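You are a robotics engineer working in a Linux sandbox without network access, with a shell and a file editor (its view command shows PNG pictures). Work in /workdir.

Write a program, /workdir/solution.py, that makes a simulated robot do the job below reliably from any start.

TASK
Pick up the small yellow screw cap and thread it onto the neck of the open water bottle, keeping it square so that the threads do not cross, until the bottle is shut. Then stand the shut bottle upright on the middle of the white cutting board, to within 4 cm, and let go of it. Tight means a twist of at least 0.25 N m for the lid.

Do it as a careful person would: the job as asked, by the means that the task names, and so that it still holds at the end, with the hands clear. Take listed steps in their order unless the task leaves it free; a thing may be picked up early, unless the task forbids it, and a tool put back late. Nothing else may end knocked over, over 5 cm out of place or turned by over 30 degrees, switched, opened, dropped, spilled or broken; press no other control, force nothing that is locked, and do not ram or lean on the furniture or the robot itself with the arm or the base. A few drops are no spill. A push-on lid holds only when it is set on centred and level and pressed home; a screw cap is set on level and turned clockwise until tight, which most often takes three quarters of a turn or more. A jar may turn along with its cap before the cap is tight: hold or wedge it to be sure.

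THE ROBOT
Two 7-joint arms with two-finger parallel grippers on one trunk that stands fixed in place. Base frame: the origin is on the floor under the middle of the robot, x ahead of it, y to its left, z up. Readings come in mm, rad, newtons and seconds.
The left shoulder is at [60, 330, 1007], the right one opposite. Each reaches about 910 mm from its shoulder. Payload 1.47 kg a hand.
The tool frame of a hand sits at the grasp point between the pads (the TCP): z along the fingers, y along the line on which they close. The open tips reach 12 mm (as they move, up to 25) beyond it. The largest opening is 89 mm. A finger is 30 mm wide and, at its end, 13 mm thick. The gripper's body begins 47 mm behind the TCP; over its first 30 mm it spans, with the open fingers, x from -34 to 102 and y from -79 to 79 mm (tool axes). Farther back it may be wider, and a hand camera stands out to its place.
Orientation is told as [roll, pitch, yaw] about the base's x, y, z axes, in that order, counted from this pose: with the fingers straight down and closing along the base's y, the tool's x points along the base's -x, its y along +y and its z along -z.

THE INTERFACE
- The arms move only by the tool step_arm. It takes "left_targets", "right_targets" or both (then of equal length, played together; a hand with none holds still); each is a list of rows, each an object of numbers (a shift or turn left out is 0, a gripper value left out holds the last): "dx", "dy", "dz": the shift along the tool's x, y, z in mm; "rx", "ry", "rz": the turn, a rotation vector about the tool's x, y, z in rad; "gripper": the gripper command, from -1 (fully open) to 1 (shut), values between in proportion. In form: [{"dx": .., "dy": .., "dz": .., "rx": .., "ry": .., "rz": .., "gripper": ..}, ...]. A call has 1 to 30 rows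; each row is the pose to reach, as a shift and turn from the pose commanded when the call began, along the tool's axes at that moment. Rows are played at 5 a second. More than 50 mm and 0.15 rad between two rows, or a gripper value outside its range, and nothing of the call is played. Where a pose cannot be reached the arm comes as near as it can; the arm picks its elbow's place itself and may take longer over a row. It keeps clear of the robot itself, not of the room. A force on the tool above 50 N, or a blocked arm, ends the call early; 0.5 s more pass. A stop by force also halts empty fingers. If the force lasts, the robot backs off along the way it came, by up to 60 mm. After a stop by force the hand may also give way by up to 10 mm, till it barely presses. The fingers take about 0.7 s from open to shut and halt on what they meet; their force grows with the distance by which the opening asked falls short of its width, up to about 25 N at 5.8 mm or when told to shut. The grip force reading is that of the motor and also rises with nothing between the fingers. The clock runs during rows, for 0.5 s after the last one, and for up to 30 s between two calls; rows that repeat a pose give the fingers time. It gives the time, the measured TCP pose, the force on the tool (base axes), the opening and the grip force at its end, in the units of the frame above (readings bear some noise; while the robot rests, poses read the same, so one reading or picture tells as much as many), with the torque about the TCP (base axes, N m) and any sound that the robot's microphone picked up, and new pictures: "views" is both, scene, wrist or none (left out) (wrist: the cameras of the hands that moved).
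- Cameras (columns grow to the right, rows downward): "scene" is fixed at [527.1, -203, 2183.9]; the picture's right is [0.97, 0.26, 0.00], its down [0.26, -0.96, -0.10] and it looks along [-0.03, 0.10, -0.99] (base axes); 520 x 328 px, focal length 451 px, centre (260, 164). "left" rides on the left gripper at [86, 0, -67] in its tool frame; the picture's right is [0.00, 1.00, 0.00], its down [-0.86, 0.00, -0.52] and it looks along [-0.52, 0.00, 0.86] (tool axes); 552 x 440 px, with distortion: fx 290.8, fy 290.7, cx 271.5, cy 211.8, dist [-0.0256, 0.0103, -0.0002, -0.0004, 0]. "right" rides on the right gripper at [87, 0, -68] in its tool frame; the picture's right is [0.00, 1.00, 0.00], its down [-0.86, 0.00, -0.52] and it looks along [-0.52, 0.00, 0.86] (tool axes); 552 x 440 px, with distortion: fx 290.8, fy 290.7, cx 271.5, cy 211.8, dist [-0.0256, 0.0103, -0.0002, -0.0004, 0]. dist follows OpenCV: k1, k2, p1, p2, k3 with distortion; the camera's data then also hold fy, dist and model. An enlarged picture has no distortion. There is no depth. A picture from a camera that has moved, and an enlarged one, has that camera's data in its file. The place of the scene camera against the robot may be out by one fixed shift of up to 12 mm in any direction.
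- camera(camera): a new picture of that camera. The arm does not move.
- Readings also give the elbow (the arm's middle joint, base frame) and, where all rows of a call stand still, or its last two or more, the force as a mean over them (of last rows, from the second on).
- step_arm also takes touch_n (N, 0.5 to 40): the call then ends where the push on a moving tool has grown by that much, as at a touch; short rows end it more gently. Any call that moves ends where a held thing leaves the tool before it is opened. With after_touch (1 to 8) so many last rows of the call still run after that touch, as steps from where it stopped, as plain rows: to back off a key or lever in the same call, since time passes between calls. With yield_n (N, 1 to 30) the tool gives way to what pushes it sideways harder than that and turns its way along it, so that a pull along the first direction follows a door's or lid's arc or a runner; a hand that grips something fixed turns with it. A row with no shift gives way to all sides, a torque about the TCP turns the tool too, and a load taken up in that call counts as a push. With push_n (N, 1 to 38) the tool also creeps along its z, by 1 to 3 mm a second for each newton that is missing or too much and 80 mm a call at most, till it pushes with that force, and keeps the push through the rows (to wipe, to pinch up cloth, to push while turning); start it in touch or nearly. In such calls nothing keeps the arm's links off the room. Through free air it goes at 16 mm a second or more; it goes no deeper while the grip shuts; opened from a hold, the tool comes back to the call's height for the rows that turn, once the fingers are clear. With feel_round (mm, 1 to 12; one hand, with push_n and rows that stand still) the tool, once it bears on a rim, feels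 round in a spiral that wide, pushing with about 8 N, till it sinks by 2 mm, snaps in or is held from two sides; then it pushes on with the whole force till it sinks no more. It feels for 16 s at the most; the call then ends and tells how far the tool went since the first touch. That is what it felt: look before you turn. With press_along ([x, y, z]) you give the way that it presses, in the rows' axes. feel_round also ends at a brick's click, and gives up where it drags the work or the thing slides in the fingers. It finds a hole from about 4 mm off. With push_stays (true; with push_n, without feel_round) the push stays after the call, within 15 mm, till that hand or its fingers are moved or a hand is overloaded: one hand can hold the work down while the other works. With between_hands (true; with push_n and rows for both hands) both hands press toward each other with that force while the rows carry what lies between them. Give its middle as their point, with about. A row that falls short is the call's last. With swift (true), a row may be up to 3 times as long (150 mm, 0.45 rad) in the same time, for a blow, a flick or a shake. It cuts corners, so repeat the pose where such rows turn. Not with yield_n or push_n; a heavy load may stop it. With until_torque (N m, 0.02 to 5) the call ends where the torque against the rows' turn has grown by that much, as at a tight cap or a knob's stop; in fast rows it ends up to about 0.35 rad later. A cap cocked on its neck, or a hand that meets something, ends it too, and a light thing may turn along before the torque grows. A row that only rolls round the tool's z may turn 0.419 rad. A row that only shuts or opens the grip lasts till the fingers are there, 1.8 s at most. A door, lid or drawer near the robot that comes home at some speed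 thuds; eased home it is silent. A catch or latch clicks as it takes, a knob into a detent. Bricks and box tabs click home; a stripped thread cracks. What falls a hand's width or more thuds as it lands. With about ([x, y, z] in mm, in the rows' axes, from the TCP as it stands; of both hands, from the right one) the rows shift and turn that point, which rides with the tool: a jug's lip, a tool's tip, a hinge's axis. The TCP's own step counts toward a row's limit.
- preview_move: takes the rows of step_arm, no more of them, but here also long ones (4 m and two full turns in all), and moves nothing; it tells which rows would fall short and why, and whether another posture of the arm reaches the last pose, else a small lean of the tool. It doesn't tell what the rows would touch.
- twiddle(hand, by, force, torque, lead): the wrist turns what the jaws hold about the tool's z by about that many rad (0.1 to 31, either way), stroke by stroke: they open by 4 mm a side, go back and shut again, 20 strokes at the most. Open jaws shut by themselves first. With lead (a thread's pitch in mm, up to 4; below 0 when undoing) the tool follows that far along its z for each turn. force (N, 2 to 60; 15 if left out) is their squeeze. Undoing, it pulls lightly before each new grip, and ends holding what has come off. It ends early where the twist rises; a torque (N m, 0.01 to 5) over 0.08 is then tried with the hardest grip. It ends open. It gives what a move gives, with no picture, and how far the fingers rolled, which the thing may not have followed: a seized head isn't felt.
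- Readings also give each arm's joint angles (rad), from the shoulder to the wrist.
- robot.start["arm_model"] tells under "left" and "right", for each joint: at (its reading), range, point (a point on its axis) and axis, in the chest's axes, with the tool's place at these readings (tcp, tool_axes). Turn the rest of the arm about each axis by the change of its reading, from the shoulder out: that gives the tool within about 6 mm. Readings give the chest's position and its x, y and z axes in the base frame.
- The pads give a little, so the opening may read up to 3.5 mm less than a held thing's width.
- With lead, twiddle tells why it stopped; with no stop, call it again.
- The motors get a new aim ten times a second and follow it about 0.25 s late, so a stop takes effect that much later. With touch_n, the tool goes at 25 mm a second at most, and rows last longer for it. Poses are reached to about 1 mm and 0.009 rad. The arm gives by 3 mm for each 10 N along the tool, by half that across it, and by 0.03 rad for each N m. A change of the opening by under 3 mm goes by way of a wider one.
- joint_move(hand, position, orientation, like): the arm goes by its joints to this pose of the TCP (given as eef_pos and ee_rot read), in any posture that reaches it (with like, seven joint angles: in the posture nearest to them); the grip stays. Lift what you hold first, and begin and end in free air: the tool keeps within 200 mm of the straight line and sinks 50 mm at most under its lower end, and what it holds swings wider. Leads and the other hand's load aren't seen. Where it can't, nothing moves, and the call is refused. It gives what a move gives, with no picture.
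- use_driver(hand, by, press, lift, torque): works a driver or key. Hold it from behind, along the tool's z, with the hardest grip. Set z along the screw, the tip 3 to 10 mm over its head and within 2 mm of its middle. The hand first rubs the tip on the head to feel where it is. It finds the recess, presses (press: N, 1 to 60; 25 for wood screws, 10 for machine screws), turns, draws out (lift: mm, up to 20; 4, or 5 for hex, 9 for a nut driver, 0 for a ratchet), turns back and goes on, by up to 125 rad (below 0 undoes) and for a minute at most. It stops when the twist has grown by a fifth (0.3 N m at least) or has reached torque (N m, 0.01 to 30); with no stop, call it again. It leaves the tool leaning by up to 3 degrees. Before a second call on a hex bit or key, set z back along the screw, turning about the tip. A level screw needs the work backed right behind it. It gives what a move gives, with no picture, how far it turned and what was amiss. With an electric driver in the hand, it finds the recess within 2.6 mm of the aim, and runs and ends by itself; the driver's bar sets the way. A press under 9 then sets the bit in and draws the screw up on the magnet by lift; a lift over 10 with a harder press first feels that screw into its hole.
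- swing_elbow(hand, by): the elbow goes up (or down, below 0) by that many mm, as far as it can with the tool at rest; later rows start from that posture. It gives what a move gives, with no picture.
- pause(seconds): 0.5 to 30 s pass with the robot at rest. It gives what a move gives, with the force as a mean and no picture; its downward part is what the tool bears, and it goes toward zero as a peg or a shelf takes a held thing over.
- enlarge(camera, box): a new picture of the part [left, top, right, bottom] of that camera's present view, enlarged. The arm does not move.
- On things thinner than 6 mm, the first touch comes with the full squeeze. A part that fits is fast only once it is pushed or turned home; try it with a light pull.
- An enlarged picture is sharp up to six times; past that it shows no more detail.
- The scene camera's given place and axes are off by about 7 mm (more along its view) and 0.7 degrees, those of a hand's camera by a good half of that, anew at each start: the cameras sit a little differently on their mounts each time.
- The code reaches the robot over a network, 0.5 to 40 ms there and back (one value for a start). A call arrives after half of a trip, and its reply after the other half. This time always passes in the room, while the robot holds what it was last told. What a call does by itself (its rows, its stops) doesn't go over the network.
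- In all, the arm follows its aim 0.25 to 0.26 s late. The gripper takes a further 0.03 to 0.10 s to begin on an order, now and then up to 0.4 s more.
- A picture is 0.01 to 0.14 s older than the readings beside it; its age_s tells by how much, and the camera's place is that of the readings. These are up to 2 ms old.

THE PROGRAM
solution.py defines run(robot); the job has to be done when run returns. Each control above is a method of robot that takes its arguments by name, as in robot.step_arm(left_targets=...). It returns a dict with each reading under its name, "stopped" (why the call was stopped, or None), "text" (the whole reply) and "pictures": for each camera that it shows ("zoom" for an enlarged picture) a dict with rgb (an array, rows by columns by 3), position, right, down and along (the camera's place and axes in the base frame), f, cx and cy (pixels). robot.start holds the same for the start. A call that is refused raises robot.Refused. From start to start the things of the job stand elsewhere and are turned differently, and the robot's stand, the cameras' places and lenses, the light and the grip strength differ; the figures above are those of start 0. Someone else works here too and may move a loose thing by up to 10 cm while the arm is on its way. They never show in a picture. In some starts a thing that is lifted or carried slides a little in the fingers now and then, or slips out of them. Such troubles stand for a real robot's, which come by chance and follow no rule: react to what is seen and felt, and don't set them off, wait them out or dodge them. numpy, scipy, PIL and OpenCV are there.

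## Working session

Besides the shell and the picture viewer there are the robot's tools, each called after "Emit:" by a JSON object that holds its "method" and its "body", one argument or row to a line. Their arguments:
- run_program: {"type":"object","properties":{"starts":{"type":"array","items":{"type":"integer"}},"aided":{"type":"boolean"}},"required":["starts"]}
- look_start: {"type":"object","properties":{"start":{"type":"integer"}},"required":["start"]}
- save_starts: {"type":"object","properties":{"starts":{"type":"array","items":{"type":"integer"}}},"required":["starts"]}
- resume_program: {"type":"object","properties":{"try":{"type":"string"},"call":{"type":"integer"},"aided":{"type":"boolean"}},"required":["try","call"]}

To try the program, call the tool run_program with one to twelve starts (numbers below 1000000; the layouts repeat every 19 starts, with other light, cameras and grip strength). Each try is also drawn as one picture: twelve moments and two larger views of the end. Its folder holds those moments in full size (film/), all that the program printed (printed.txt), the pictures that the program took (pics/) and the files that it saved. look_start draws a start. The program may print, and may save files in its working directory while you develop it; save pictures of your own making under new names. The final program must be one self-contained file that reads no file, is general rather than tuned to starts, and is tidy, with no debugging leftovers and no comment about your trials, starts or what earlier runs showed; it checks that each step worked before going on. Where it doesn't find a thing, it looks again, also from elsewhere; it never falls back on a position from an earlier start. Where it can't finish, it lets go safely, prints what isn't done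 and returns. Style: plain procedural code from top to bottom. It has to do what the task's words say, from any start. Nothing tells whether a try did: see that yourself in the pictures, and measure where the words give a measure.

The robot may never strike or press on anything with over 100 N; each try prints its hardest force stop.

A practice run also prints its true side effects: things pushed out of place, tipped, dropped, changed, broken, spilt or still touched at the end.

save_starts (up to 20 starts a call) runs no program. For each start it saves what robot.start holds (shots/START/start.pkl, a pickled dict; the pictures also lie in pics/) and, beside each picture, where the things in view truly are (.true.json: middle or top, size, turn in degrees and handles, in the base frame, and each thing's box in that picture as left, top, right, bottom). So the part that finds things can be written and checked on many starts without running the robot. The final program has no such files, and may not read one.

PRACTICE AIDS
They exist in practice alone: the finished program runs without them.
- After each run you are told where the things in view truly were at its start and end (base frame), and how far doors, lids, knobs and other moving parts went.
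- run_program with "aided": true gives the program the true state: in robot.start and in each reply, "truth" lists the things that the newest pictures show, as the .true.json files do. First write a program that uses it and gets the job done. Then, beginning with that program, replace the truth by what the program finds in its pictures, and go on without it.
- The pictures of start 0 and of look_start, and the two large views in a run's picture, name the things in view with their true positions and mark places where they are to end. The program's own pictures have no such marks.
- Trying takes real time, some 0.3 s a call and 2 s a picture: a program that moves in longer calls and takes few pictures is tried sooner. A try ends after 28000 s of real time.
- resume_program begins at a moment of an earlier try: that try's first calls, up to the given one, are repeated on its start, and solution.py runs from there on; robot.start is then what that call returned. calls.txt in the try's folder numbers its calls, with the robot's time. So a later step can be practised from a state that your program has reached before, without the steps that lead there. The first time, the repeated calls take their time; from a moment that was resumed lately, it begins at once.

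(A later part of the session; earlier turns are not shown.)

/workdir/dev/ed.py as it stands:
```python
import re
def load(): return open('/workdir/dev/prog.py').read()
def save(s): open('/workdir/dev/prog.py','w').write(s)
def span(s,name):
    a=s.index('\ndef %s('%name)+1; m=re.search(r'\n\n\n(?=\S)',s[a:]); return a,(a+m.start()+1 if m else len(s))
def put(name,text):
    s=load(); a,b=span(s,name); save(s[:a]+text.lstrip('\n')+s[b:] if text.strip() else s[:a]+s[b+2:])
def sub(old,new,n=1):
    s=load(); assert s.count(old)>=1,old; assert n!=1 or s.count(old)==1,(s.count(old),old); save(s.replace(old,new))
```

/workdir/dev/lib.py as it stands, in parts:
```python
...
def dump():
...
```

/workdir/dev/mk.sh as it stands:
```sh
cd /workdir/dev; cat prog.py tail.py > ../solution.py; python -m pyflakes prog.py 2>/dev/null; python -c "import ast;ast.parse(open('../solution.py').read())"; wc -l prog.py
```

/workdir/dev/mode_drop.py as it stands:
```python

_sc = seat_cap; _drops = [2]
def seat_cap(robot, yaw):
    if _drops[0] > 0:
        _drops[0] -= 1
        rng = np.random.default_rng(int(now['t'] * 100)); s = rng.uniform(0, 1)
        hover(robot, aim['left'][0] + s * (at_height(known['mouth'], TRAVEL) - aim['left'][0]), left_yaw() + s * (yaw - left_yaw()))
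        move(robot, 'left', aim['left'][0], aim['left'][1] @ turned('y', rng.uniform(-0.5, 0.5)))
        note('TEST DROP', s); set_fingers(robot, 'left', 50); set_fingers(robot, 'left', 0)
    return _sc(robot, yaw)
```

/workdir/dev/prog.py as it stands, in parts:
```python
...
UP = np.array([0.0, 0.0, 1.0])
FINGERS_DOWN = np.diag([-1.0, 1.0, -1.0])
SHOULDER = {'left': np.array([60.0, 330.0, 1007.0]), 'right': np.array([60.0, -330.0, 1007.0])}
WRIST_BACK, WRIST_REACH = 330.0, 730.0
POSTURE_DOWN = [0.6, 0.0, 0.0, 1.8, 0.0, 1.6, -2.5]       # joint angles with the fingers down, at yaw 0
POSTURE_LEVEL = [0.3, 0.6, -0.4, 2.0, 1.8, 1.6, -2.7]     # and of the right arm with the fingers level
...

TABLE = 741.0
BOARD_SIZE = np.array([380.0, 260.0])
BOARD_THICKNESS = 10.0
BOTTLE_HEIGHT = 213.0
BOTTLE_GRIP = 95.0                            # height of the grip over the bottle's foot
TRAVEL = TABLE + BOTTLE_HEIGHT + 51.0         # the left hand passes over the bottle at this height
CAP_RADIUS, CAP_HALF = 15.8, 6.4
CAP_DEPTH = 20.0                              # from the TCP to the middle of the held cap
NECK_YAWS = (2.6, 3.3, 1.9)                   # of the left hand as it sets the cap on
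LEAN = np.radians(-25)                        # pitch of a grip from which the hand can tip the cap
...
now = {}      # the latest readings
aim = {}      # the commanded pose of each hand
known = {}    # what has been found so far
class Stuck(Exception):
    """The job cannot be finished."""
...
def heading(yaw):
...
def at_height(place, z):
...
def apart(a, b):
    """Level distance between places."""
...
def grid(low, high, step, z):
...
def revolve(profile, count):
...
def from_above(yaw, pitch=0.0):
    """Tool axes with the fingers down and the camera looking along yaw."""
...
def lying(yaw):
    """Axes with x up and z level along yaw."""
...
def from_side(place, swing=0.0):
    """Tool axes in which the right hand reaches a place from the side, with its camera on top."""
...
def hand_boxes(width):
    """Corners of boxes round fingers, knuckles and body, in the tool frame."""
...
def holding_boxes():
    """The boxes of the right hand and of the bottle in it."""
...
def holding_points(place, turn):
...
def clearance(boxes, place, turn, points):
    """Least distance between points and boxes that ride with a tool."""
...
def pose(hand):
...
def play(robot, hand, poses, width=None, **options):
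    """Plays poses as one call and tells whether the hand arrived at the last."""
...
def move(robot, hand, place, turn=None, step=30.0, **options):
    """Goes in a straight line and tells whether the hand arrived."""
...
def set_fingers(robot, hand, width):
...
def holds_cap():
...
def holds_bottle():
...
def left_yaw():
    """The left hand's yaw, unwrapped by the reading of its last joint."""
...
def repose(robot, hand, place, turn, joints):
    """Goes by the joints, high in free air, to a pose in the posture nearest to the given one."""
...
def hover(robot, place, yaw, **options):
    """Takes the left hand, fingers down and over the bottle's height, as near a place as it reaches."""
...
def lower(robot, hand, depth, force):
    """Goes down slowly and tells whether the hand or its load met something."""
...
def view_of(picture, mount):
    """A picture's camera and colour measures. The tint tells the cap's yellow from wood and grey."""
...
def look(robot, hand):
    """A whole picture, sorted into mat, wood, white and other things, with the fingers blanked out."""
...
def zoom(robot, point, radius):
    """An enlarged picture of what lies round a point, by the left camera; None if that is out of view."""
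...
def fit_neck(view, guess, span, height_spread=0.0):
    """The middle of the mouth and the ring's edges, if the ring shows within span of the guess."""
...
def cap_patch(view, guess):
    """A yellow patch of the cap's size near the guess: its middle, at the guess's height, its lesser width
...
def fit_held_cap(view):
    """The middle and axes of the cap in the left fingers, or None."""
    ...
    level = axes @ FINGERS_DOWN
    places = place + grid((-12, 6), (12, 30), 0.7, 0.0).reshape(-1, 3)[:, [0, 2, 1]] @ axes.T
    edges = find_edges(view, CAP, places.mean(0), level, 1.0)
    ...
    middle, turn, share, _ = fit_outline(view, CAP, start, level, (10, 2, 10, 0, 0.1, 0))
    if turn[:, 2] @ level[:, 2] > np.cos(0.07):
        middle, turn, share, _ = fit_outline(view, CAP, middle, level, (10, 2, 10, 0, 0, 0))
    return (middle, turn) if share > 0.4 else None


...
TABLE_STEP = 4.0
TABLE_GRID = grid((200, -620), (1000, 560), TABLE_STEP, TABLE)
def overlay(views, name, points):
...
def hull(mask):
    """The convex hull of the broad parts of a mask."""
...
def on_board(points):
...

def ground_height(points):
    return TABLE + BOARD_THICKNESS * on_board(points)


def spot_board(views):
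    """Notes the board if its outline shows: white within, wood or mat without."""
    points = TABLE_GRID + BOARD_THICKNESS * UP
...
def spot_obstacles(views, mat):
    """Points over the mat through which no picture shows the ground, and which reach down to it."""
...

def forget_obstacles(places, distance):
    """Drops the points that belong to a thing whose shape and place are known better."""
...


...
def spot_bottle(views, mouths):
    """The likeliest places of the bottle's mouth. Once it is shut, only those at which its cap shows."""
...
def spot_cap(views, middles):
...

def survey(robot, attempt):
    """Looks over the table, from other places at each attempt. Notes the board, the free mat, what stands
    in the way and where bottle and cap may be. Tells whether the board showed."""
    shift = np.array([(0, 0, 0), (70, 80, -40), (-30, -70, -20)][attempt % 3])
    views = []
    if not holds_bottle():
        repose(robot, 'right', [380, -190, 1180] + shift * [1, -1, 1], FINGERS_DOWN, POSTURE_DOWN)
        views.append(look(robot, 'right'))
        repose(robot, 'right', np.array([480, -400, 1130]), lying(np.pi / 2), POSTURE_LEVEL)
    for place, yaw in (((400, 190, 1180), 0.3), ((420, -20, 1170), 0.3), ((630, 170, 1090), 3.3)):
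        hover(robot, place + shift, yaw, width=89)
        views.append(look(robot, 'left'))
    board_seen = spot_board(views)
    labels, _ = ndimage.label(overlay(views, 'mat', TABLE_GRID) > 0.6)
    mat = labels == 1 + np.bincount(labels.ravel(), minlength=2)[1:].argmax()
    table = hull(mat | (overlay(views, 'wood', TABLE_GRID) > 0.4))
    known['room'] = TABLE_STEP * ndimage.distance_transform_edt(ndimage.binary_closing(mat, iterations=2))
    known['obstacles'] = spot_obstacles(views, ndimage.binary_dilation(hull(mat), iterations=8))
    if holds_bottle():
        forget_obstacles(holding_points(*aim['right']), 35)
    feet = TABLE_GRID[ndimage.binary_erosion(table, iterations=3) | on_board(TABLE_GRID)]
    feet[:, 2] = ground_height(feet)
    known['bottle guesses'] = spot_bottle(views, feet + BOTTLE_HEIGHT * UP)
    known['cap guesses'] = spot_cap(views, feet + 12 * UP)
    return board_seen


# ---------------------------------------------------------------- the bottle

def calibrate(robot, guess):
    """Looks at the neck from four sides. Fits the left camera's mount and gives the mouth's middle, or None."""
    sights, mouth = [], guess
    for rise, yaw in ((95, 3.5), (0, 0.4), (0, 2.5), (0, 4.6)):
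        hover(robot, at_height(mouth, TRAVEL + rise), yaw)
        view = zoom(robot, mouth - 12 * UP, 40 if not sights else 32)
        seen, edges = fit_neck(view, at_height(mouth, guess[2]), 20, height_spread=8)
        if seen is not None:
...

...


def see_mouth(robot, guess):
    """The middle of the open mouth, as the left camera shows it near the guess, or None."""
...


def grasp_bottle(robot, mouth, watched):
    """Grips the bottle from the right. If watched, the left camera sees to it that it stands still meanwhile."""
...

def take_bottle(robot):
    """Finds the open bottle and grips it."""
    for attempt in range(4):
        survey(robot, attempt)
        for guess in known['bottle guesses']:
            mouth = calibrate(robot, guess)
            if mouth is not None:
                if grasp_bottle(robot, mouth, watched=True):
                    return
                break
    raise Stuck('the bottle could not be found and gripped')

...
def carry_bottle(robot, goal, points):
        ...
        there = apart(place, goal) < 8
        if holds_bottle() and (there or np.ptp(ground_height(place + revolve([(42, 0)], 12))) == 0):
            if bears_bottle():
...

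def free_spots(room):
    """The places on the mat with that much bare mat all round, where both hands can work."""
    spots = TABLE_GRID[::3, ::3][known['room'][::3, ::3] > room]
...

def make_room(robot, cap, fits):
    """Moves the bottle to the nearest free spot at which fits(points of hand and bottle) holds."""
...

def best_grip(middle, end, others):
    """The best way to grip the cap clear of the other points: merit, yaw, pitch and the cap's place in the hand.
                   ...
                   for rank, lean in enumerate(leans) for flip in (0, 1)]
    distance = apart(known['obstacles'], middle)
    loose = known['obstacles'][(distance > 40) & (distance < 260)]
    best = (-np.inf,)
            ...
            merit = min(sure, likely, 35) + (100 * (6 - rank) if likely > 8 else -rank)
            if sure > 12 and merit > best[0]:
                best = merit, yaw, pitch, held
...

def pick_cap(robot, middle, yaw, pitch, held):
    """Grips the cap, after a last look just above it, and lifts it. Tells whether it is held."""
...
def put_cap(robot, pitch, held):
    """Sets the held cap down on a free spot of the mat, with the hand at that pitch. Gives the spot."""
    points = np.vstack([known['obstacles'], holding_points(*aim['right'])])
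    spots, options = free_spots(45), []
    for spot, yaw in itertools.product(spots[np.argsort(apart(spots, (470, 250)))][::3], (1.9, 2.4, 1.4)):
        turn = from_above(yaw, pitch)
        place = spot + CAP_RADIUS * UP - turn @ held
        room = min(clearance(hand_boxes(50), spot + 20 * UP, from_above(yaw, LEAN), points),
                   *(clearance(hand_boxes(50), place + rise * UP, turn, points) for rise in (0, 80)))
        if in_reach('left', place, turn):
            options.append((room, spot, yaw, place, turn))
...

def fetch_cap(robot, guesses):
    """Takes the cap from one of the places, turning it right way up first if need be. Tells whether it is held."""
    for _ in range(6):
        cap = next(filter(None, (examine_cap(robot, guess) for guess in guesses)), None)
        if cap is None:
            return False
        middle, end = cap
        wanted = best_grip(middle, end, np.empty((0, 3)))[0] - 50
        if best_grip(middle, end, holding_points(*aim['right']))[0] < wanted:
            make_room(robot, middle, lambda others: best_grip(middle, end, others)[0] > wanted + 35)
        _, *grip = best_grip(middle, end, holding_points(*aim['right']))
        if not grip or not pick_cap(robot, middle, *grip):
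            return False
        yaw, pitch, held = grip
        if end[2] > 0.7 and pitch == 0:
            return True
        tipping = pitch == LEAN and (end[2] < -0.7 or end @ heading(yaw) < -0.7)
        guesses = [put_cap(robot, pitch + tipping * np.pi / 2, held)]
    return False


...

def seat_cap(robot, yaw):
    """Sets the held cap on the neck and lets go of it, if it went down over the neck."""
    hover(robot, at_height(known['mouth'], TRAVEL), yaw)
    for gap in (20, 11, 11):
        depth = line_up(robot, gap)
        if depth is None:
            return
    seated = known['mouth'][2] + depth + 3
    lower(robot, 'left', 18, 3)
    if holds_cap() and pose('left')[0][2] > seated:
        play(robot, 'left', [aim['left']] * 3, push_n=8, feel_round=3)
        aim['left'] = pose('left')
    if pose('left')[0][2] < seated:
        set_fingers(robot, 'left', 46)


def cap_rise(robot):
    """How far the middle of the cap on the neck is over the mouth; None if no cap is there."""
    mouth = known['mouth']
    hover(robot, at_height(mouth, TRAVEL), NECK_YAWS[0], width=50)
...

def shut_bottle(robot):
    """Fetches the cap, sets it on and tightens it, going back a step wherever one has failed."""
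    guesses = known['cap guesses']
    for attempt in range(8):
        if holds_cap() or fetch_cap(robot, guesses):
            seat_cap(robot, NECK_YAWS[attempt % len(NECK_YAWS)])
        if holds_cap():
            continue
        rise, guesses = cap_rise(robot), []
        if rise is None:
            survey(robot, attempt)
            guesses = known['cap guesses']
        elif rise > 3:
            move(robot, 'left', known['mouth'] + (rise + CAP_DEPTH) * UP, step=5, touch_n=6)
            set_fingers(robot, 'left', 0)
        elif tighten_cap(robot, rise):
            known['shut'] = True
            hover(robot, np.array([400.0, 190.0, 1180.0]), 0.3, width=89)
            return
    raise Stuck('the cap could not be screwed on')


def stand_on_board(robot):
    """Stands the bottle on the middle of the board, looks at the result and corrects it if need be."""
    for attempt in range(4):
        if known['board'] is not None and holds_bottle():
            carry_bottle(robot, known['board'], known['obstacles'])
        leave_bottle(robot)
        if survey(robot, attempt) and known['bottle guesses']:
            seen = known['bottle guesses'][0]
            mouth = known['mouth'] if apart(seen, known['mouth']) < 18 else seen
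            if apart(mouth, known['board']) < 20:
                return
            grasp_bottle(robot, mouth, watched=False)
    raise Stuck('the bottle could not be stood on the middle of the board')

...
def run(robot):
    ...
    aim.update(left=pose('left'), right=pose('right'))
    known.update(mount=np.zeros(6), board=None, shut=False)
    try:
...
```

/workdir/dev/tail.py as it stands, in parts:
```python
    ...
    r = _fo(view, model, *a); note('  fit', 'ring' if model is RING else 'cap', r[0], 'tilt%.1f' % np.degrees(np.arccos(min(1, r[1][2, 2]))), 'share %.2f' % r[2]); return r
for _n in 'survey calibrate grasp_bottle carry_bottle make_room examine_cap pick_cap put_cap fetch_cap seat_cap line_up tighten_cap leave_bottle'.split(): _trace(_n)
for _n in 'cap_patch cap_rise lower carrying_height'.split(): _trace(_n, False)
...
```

View /workdir/pics/m.png

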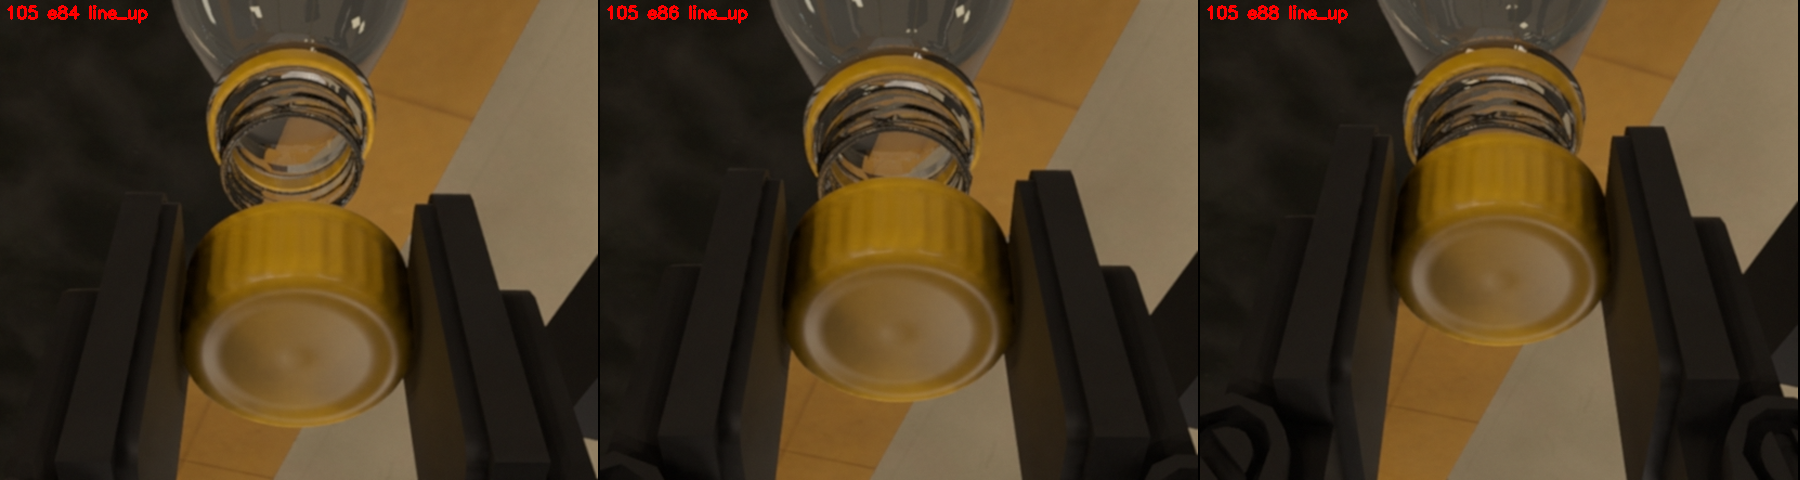

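```bash
cd /workdir/dev; cat > h1.py <<'E'
import pickle,glob,numpy as np,prog as M,sys,os
np.set_printoptions(precision=1,suppress=True,linewidth=200)
if not os.path.exists('lineset.pkl') or 'new' in sys.argv:
    D=[]
    for f in sorted(glob.glob('../runs/0*/log.pkl')):
        if int(f.split('/')[2][:3])<19: continue
        for n,x in pickle.load(open(f,'rb')):
            if n.startswith('enlarge') and 'line_up' in x['by']: D.append((f.split('/')[2]+' '+n[7:],x))
    pickle.dump(D,open('lineset.pkl','wb'))
D=pickle.load(open('lineset.pkl','rb'))
fo=M.fit_outline; SH=[]
def spy(*a):
    r=fo(*a); SH.append(r[2]); return r
M.fit_outline=spy
R=[]
for n,x in D:
    T={t['name']:t for t in x['truth']}
    M.now.update(x['readings']); v=M.view_of(x['pictures']['zoom'],x['mount']); place,axes=M.pose('left')
    SH.clear(); m=M.fit_neck(v,x['mouth'],12)[0]; rs=SH[-1]; h=M.fit_held_cap(v); cs=SH[-1]
    if 'lid' not in T: continue
    c=np.array(T['lid']['centre'],float)
    e=np.full(3,99.) if h is None else axes.T@(h[0]-c)
    R.append(np.r_[e,rs,cs])
    if h is None or m is None or np.abs(e).max()>1.8 or cs<0.55 or rs<0.7: print(n,'tilt',T['lid']['tilt'],'true',axes.T@(c-place),'err',e,'tiltfit',None if h is None else np.degrees(np.arccos(h[1][2,2])).round(1),'ring %.2f cap %.2f'%(rs,cs))
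R=np.array(R); ok=np.abs(R[:,:3]).max(1)<5
np.set_printoptions(precision=2); print(len(R),ok.sum(),R[ok].mean(0),R[ok].std(0))
E
python h1.py
```

```text
020_start11 71 tilt 3 true [-1.5 -0.3 15.7] err [-1.  -0.6  2.8] tiltfit 4.5 ring 0.97 cap 0.67
020_start11 75 tilt 2 true [-0.7 -0.3 15.9] err [-1.7 -0.4  2.9] tiltfit 4.9 ring 0.92 cap 0.65
020_start12 78 tilt 0 true [ 0.5 -0.3 18.8] err [-0.7  0.2  2. ] tiltfit 0.2 ring 0.83 cap 0.75
020_start18 50 tilt 0 true [-1.6  0.3 17.8] err [-1.5 -0.9  1.8] tiltfit 0.1 ring 0.86 cap 0.62
020_start5 52 tilt 1 true [-3.   0.5 17.7] err [-0.6 -0.1  2.2] tiltfit 0.4 ring 0.85 cap 0.67
020_start5 54 tilt 1 true [-3.4 -0.3 17.6] err [0.1 0.7 2.2] tiltfit 0.4 ring 0.83 cap 0.63
020_start8 52 tilt 1 true [-1.5 -0.3 17.2] err [-1.1  0.7  2.3] tiltfit 0.1 ring 0.91 cap 0.77
020_start8 56 tilt 1 true [-2.1 -0.4 17.3] err [-0.6  0.7  1.9] tiltfit 0.1 ring 0.89 cap 0.72
024_start100 232 tilt 1 true [-1.7 -0.7 18.8] err [0.2 1.4 1.3] tiltfit 0.2 ring 0.70 cap 0.68
024_start105 84 tilt 1 true [-2.2  0.2 17.5] err [-0.5  0.   2.1] tiltfit 0.2 ring 0.68 cap 0.53
024_start105 86 tilt 1 true [-2.2 -0.1 17.7] err [-0.6  0.4  1.5] tiltfit 0.2 ring 0.64 cap 0.57
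024_start105 88 tilt 1 true [-2.1  0.3 18. ] err [ 2.  -0.6 18.1] tiltfit 13.7 ring 0.65 cap 0.42
66 65 [-0.25  0.02  0.86  0.88  0.7 ] [0.6  0.61 1.15 0.07 0.07]
```

```bash
cd /workdir/dev; cat > o5.py <<'E'
from rs import *
import itertools
shots,k=next(surveys('../runs/024_start105/log.pkl'))
P=k['obstacles']; mid=np.array([600.45,149.3,747.4]); d=M.apart(P,mid); loose=P[(d>40)&(d<260)&(M.apart(P,[501,115])>62)]
turn=M.from_above(3.95,M.LEAN); place=mid-turn@np.array([3,0,25])
B=M.hand_boxes(50)
for rise in (0,50,100): print(rise,[round(float(M.clearance(b[None],place+rise*M.UP,turn,loose)),1) for b in B])
m=P[M.apart(P,[734,205])<90]; print(len(m),m.min(0),m.max(0))
for z in np.unique(m[:,2]): q=m[m[:,2]==z]; print(z,len(q),q.min(0)[:2],q.max(0)[:2])
print([t for x in shots for t in x['truth'] if 'melon' in t['name']][0])
p=np.array([607.2,157.3,818.5]); 
for b in B: c=p+np.array(list(itertools.product(*zip(*b))))@turn.T; print(b.tolist(),c[c[:,2].argsort()[:2]].round().tolist())
E
python o5.py
```

```text
0 [50.9, 46.8, 34.7, 43.5, 0.0, 28.3, 38.2, 0.0, 34.3]
50 [50.9, 22.5, 40.6, 26.5, 15.0, 38.0, 81.3, 0.0, 84.3]
100 [56.7, 27.3, 55.1, 58.5, 42.8, 62.7, 100.0, 15.5, 100.0]
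1342 [656. 148. 765.] [816. 268. 863.]
765.0 221 [672. 156.] [816. 268.]
779.0 243 [656. 148.] [816. 260.]
793.0 231 [664. 148.] [816. 260.]
807.0 204 [664. 148.] [816. 252.]
821.0 173 [664. 148.] [800. 252.]
835.0 128 [672. 148.] [784. 236.]
849.0 89 [672. 156.] [768. 228.]
863.0 53 [672. 156.] [752. 212.]
{'name': 'part-peeled melon', 'centre': [734.0, 205.0, 794.0], 'size': [151.0, 105.0, 104.0], 'yaw': 157.0, 'tilt': 2, 'foot_top_z': [740.0, 848.0]}
[[-16.0, 25.0, -10.0], [16.0, 38.0, 21.212599419265246]] [[639.0, 135.0, 793.0], [629.0, 144.0, 793.0]]
[[-16.0, -38.0, -10.0], [16.0, -25.0, 21.212599419265246]] [[593.0, 179.0, 793.0], [584.0, 188.0, 793.0]]
[[-16.0, 20.0, -47.0], [16.0, 58.0, -10.0]] [[662.0, 131.0, 821.0], [635.0, 157.0, 821.0]]
[[-16.0, -58.0, -47.0], [16.0, -20.0, -10.0]] [[606.0, 185.0, 821.0], [578.0, 211.0, 821.0]]
[[-35.0, -52.0, -160.0], [35.0, 52.0, -47.0]] [[680.0, 159.0, 846.0], [605.0, 231.0, 846.0]]
[[-12.0, -82.0, -85.0], [12.0, 82.0, -45.0]] [[687.0, 122.0, 854.0], [569.0, 236.0, 854.0]]
[[-56.0, -25.0, -118.0], [-30.0, 25.0, -80.0]] [[630.0, 145.0, 904.0], [594.0, 179.0, 904.0]]
[[35.0, -20.0, -120.0], [103.0, 20.0, -47.0]] [[700.0, 225.0, 818.0], [671.0, 253.0, 818.0]]
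[[-45.0, -45.0, -360.0], [45.0, 45.0, -160.0]] [[715.0, 205.0, 944.0], [650.0, 267.0, 944.0]]
```

```bash
cd /workdir/dev; cat o3.py | head -30; python o3.py 24 105,100,101,102,103,104
```

```text
from show import *
run=sys.argv[1]; S=sys.argv[2].split(','); ims=[]
for j in (0,1):
  for s in S:
    K=[r for t,r in log(run,s) if t=='known']; k=K[min(j,len(K)-1)]
    o=k['obstacles']; o=o[np.argsort(o[:,2])]
    im=np.dstack([np.clip(k['room']*1.5+(k['room']>0)*50,0,160).astype(np.uint8)]*3); im=cv2.resize(im,None,fx=2,fy=2,interpolation=0)
    for p in o:
        c=cv2.applyColorMap(np.uint8([[(p[2]-760)*2.2]]),cv2.COLORMAP_JET)[0,0][::-1]
        cv2.circle(im,(int((p[1]+620)/2),int((p[0]-200)/2)),2,tuple(int(x) for x in c),-1)
    ims.append((s,im))
mont(ims,len(S),'/workdir/pics/m.png',(590,400))
```

View /workdir/pics/m.png

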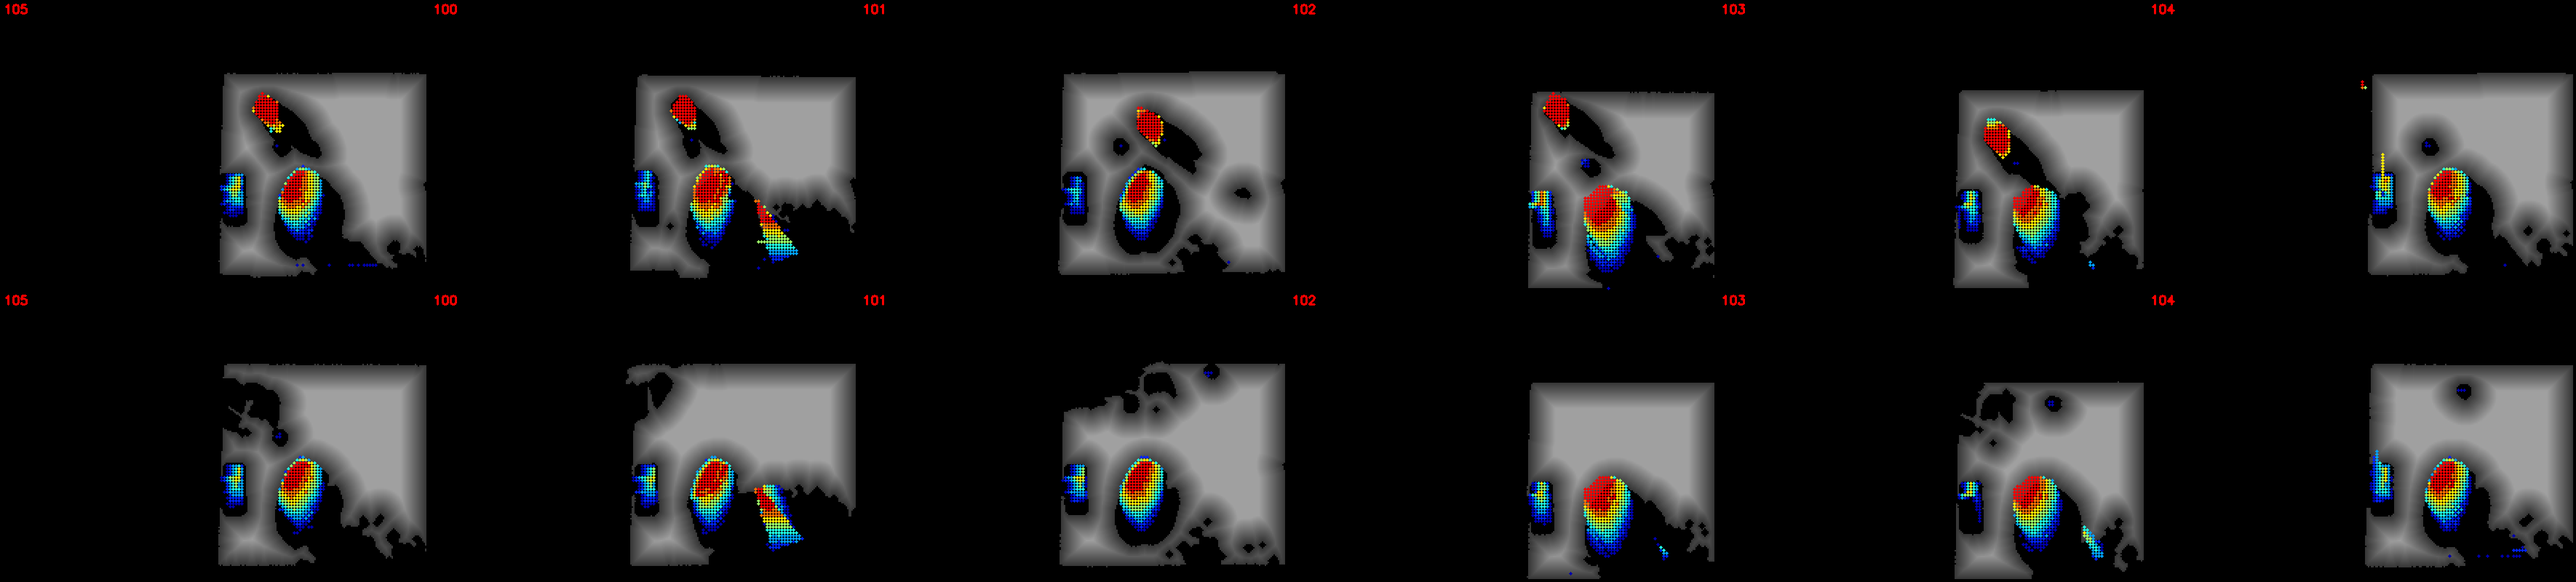

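```bash
cd /workdir/dev; python - <<'E'
from ed import *
sub('''TABLE = 741.0
BOARD_SIZE = np.array([380.0, 260.0])
BOARD_THICKNESS = 10.0
''','''TABLE = 740.0
MAT_THICKNESS = 2.0
BOARD_SIZE = np.array([380.0, 260.0])
BOARD_THICKNESS = 11.0
WORKPLACE = (540.0, 40.0)                     # far from the table's edge and within reach of both hands
''')
sub("TRAVEL = TABLE + BOTTLE_HEIGHT + 51.0 ","TRAVEL = TABLE + BOTTLE_HEIGHT + 52.0 ")
put('ground_height','''
def ground_height(points):
    cells = np.rint((points - TABLE_GRID[0, 0])[..., :2] / TABLE_STEP).astype(int)
    cells = np.clip(cells, 0, np.subtract(TABLE_GRID.shape[:2], 1))
    return known['ground'][cells[..., 0], cells[..., 1]]
''')
put('forget_obstacles','''
def bottle_points():
    """Points of the bottle and, as long as it holds the bottle, of the right hand."""
    if holds_bottle():
        return holding_points(*aim['right'])
    return known['mouth'] + revolve([(32, -depth) for depth in np.arange(0, BOTTLE_HEIGHT, 15)], 12)


def forget_bottle():
    """Drops the obstacle points that belong to the bottle, whose shape and place are known better."""
    gaps = apart(known['obstacles'][:, None], bottle_points()).min(1)
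    known['obstacles'] = known['obstacles'][gaps > 55]
''')
put('survey','''
def survey(robot, attempt):
    """Looks over the table, from other places at each attempt. Notes the board, the free ground, what stands
    in the way and where bottle and cap may be. Tells whether the board showed."""
    shift = np.array([(0, 0, 0), (70, 80, -40), (-30, -70, -20)][attempt % 3])
    views = []
    if not holds_bottle():
        repose(robot, 'right', [380, -190, 1180] + shift * [1, -1, 1], FINGERS_DOWN, POSTURE_DOWN)
        views.append(look(robot, 'right'))
        repose(robot, 'right', np.array([480, -400, 1130]), lying(np.pi / 2), POSTURE_LEVEL)
    for place, yaw in (((400, 190, 1180), 0.3), ((420, -20, 1170), 0.3), ((630, 170, 1090), 3.3)):
        hover(robot, place + shift, yaw, width=None if holds_cap() else 89)
        views.append(look(robot, 'left'))
    board_seen = spot_board(views)
    labels, _ = ndimage.label(overlay(views, 'mat', TABLE_GRID) > 0.6)
    mat = labels == 1 + np.bincount(labels.ravel(), minlength=2)[1:].argmax()
    wood, board = overlay(views, 'wood', TABLE_GRID) > 0.4, on_board(TABLE_GRID)
    known['ground'] = TABLE + np.where(board, BOARD_THICKNESS, MAT_THICKNESS * hull(mat))
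    known['room'] = TABLE_STEP * sum(ndimage.distance_transform_edt(ndimage.binary_closing(bare, iterations=2))
                                     for bare in (mat, wood & (known['ground'] == TABLE)))
    known['obstacles'] = spot_obstacles(views, ndimage.binary_dilation(hull(mat), iterations=8))
    if known['mouth'] is not None:
        forget_bottle()
    feet = np.dstack([TABLE_GRID[..., :2], known['ground']])
    feet = feet[ndimage.binary_erosion(hull(mat | wood), iterations=3) | board]
    known['bottle guesses'] = spot_bottle(views, feet + BOTTLE_HEIGHT * UP)
    known['cap guesses'] = spot_cap(views, feet + 12 * UP)
    return board_seen


def free_spots(room, near):
    """The places with that much bare, even ground all round where both hands can work, the nearest first."""
    spots = np.dstack([TABLE_GRID[..., :2], known['ground']])[::5, ::5][known['room'][::5, ::5] > room]
    spots = spots[(apart(spots, SHOULDER['left']) < 650) & (spots[:, 0] > 380)]
    return spots[np.argsort(apart(spots, near))]
''')
s=load(); a=s.rindex('\ndef free_spots(room):')+1; b=s.index('def make_room'); save(s[:a]+s[b:])
sub("for rise, yaw in ((95, 3.5), (0, 0.4), (0, 2.5), (0, 4.6)):","for rise, yaw in ((95, 3.5), (0, 4.6), (0, 0.4), (0, NECK_YAWS[0])):")
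put('grasp_bottle','''
def grasp_bottle(robot):
    """Grips the bottle from the right. While it is open, the left camera sees to it that it has not moved."""
    mouth, watched = known['mouth'], not known['shut']
    forget_bottle()
    if watched:
        hover(robot, at_height(mouth, TRAVEL), NECK_YAWS[0])
    grip = mouth + (BOTTLE_GRIP - BOTTLE_HEIGHT) * UP
    turn = max((from_side(grip, swing) for swing in (0, -0.25, 0.25, -0.5)), key=lambda axes: min(
        15, *(clearance(hand_boxes(89), grip - gap * axes[:, 2], axes, known['obstacles']) for gap in (0, 80, 160))))
    along = turn[:, 2]
    going = move(robot, 'right', at_height(grip - 170 * along, 1060), turn, width=89)
    going = going and move(robot, 'right', grip - 170 * along + 110 * UP)
    for gap in (170, 100, 55, 0):
        if going and watched:
            seen = fit_neck(zoom(robot, mouth - 12 * UP, 32), mouth, 12)[0]
            going = seen is not None and apart(seen, mouth) < 4
        going = going and move(robot, 'right', grip - gap * along, touch_n=6)
    if going:
        set_fingers(robot, 'right', 0)
    if not holds_bottle():
        leave_bottle(robot)
    return holds_bottle()
''')
put('see_mouth','')
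put('take_bottle','''
def take_bottle(robot):
    """Grips the open bottle where it was last seen, and looks for it anew if it is not there."""
    for attempt in range(5):
        if known['mouth'] is not None and grasp_bottle(robot):
            return
        survey(robot, attempt)
        mouths = (calibrate(robot, guess) for guess in known['bottle guesses'])
        known['mouth'] = next((mouth for mouth in mouths if mouth is not None), None)
    raise Stuck('the bottle could not be found and gripped')
''')
sub("np.ptp(ground_height(place + revolve([(42, 0)], 12))) == 0","np.ptp(ground_height(place + revolve([(42, 0)], 12))) < 5")
put('make_room','''
def barred(place, grip):
    """Whether the right arm, with the bottle at the grip, bars the left hand from a place."""
    wrist = grip - WRIST_BACK * from_side(grip)[:, 2]
    return apart(place, wrist) < 230 or place[1] < wrist[1]


def make_room(robot, cap, fits):
    """Moves the bottle to the free spot nearest the workplace at which fits(points of hand and bottle) holds."""
    points = np.vstack([known['obstacles'], cap + revolve([(16, 16)], 8)])
    for spot in free_spots(42, WORKPLACE)[:120]:
        grip = spot + BOTTLE_GRIP * UP
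        clear = not barred(cap, grip) and clearance(holding_boxes(), grip, from_side(grip), points) > 15
        if clear and fits(holding_points(grip, from_side(grip))):
            if not holds_bottle():
                take_bottle(robot)
            hover(robot, at_height(known['mouth'], TRAVEL + 60), left_yaw())
            if not carry_bottle(robot, spot, points):
                leave_bottle(robot)
                take_bottle(robot)
            return
''')
sub('''def best_grip(middle, end, others):''','''def best_grip(middle, end, others):''')
sub('''    distance = apart(known['obstacles'], middle)
''','''    missed = [(yaw, pitch) for place, yaw, pitch in known['missed grips'] if apart(place, middle) < 10]
    distance = apart(known['obstacles'], middle)
''')
sub('''            if sure > 12 and merit > best[0]:''','''            merit -= 250 * sum(abs(yaw - tried) < 0.7 and pitch == lean for tried, lean in missed)
            if sure > 12 and merit > best[0]:''')
put('pick_cap','''
def find_cap(robot, guesses):
    """Looks for the cap at the places, then all over the table, and at last with the right arm out of the way.
    Gives its middle and the direction of its closed end."""
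    for attempt in range(5):
        for guess in guesses:
            if apart(guess, SHOULDER['left']) < 790 and not (holds_bottle() and barred(guess, aim['right'][0])):
                cap = examine_cap(robot, guess)
                if cap is not None:
                    return cap
        if attempt:
            leave_bottle(robot)
        survey(robot, attempt)
        guesses = known['cap guesses']
    raise Stuck('the cap could not be found within reach')


def pick_cap(robot, middle, yaw, pitch, held):
    """Grips the cap, after a last look just above it, and lifts it. Tells whether it is held."""
    turn = from_above(yaw, pitch)
    place = middle - turn @ held
    hover(robot, at_height(place, TRAVEL), yaw, width=50)
    if move(robot, 'left', at_height(place, TRAVEL), turn) and move(robot, 'left', place + 35 * UP, touch_n=6):
        patch = cap_patch(zoom(robot, middle, 45), middle)
        if patch is None or apart(patch[0], middle) < 6:
            move(robot, 'left', place, step=4, touch_n=4)
            if aim['left'][0][2] < place[2] + 3:
                set_fingers(robot, 'left', 0)
    if not holds_cap():
        set_fingers(robot, 'left', 50)
        known['missed grips'].append((middle, yaw, pitch))
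    move(robot, 'left', at_height(aim['left'][0], TRAVEL))
    return holds_cap()
''')
sub('''    points = np.vstack([known['obstacles'], holding_points(*aim['right'])])
    spots, options = free_spots(45), []
    for spot, yaw in itertools.product(spots[np.argsort(apart(spots, (470, 250)))][::3], (1.9, 2.4, 1.4)):
        turn = from_above(yaw, pitch)
        place = spot + CAP_RADIUS * UP - turn @ held
        room = min(clearance(hand_boxes(50), spot + 20 * UP, from_above(yaw, LEAN), points),
                   *(clearance(hand_boxes(50), place + rise * UP, turn, points) for rise in (0, 80)))
''','''    points = np.vstack([known['obstacles'], bottle_points()])
    spots, options = free_spots(45, (520, 280)), []
    for spot, yaw in itertools.product(spots[spots[:, 2] > TABLE], (1.9, 2.4, 1.4)):
        turn = from_above(yaw, pitch)
        place = spot + CAP_RADIUS * UP - turn @ held
        way = ((0, pitch), (80, pitch), (160, pitch), (200, pitch / 2), (0, LEAN), (0, 0.0))
        room = min(clearance(hand_boxes(50), place + rise * UP, from_above(yaw, lean), points) for rise, lean in way)
''')
put('fetch_cap','''
def fetch_cap(robot, guesses):
    """Takes the cap, turning it right way up first if need be."""
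    for _ in range(16):
        middle, end = find_cap(robot, guesses)
        guesses = [middle]
        wanted = best_grip(middle, end, np.empty((0, 3)))[0] - 50
        if best_grip(middle, end, bottle_points())[0] < wanted or apart(known['mouth'], WORKPLACE) > 130:
            make_room(robot, middle, lambda others: best_grip(middle, end, others)[0] > wanted + 35)
        _, *grip = best_grip(middle, end, bottle_points())
        if not grip:
            break
        if pick_cap(robot, middle, *grip):
            yaw, pitch, held = grip
            if end[2] > 0.7 and pitch == 0:
                return
            tipping = pitch == LEAN and (end[2] < -0.7 or end @ heading(yaw) < -0.7)
            guesses = [put_cap(robot, pitch + tipping * np.pi / 2, held)]
    raise Stuck('the cap could not be picked up')
''')
sub('''    if turn[:, 2] @ level[:, 2] > np.cos(0.07):''','''    if turn[:, 2] @ level[:, 2] > np.cos(0.12):''')
sub('''    return (middle, turn) if share > 0.4 else None''','''    return (middle, turn) if share > 0.4 and 6 < (middle - place) @ axes[:, 2] < 29 else None''')
sub("grid((-12, 6), (12, 30), 0.7, 0.0)","grid((-12, 8), (12, 27), 0.7, 0.0)")
put('seat_cap','''
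def seat_cap(robot, yaw):
    """Lines the held cap up until two looks agree, sets it on the neck and lets go if it went down over it."""
    hover(robot, at_height(known['mouth'], TRAVEL), yaw)
    for gap in (20, 11, 11, 11, 11):
        before, depth = aim['left'][0], line_up(robot, gap)
        if depth is None or np.linalg.norm(aim['left'][0] - before) < 2:
            break
    else:
        return
    if depth is None or not lower(robot, 'left', 18, 3):
        return
    seated = known['mouth'][2] + depth + 3
    if holds_cap() and pose('left')[0][2] > seated:
        play(robot, 'left', [aim['left']] * 3, push_n=8, feel_round=3)
        aim['left'] = pose('left')
    if pose('left')[0][2] < seated:
        set_fingers(robot, 'left', 46)
''')
put('shut_bottle','''
def shut_bottle(robot):
    """Fetches the cap, sets it on and tightens it, going back a step wherever one has failed."""
    fetch_cap(robot, known['cap guesses'])
    for _ in range(8):
        if not holds_bottle():
            take_bottle(robot)
        for yaw in NECK_YAWS:
            if holds_cap():
                seat_cap(robot, yaw)
        if holds_cap():                           # it would not go on: take both things afresh
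            spot = put_cap(robot, 0.0, (0, 0, CAP_DEPTH))
            leave_bottle(robot)
            known['mouth'] = None
            take_bottle(robot)
            fetch_cap(robot, [spot])
            continue
        rise = cap_rise(robot)
        if rise is not None and rise < 3 and tighten_cap(robot, rise):
            known['shut'] = True
            hover(robot, np.array([400.0, 190.0, 1180.0]), 0.3, width=89)
            return
        if not holds_cap():                       # it lies loose on the neck, or else on the table
            move(robot, 'left', known['mouth'] + (CAP_DEPTH + 6) * UP, step=5, touch_n=6, width=50)
            set_fingers(robot, 'left', 0)
        if not holds_cap():
            fetch_cap(robot, [])
    raise Stuck('the cap could not be screwed on')
''')
sub('''            mouth = known['mouth'] if apart(seen, known['mouth']) < 18 else seen
            if apart(mouth, known['board']) < 20:
                return
            grasp_bottle(robot, mouth, watched=False)
''','''            if apart(seen, known['mouth']) > 18:
                known['mouth'] = seen
            if apart(known['mouth'], known['board']) < 20:
                return
            grasp_bottle(robot)
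''')
sub("    known.update(mount=np.zeros(6), board=None, shut=False)","    known.update({'mount': np.zeros(6), 'board': None, 'mouth': None, 'shut': False, 'missed grips': []})")
E
sed -i "s/examine_cap pick_cap/examine_cap take_bottle pick_cap/" tail.py; sh mk.sh; grep -n "TABLE + \|TABLE)" prog.py
```

```text
977 prog.py
32:TRAVEL = TABLE + BOTTLE_HEIGHT + 52.0         # the left hand passes over the bottle at this height
427:TABLE_GRID = grid((200, -620), (1000, 560), TABLE_STEP, TABLE)
477:        board_behind = on_board(along_ray(view, points, TABLE + BOARD_THICKNESS))
480:    return points[ndimage.binary_propagation(solid & (points[..., 2] < TABLE + 30), mask=solid)]
559:    known['ground'] = TABLE + np.where(board, BOARD_THICKNESS, MAT_THICKNESS * hull(mat))
561:                                     for bare in (mat, wood & (known['ground'] == TABLE)))
```

```bash
cd /workdir/dev; sed -i "s/_drops = \[2\]/_drops = [2]/" mode_drop.py; python - <<'E'
s=open('mode_drop.py').read()
s=s.replace("set_fingers(robot, 'left', 50); set_fingers(robot, 'left', 0)\n","set_fingers(robot, 'left', 50); set_fingers(robot, 'left', 0); return\n")
open('mode_drop.py','w').write(s)
E
sh mk.sh; cat mode_drop.py >> ../solution.py; cat > sum.py <<'E'
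import sys,glob,re
for d in sorted(glob.glob('/workdir/runs/%03d_*'%int(sys.argv[1])),key=lambda d:int(d.split('start')[1])):
    t=open(d+'/dbg.txt').read(); c=lambda p:len(re.findall(p,t))
    print(d.split('/')[-1],'surveys',c('> survey'),'picks',c('> pick_cap'),'miss',c('pick_cap False'),'put',c('> put_cap'),'seat',c('> seat_cap'),'lines',c('> line_up'),'feel',c('it sank|felt|gave up'),'carry',c('> carry_bottle'),'legs',c('carrying_height'),'grasp',c('> grasp_bottle'),'short',c('SHORT'),'left tool',c('left the tool'),'|',t.strip().split('\n')[-2].strip()[:70],t.strip().split('\n')[-1])
E
```

```text
977 prog.py
```

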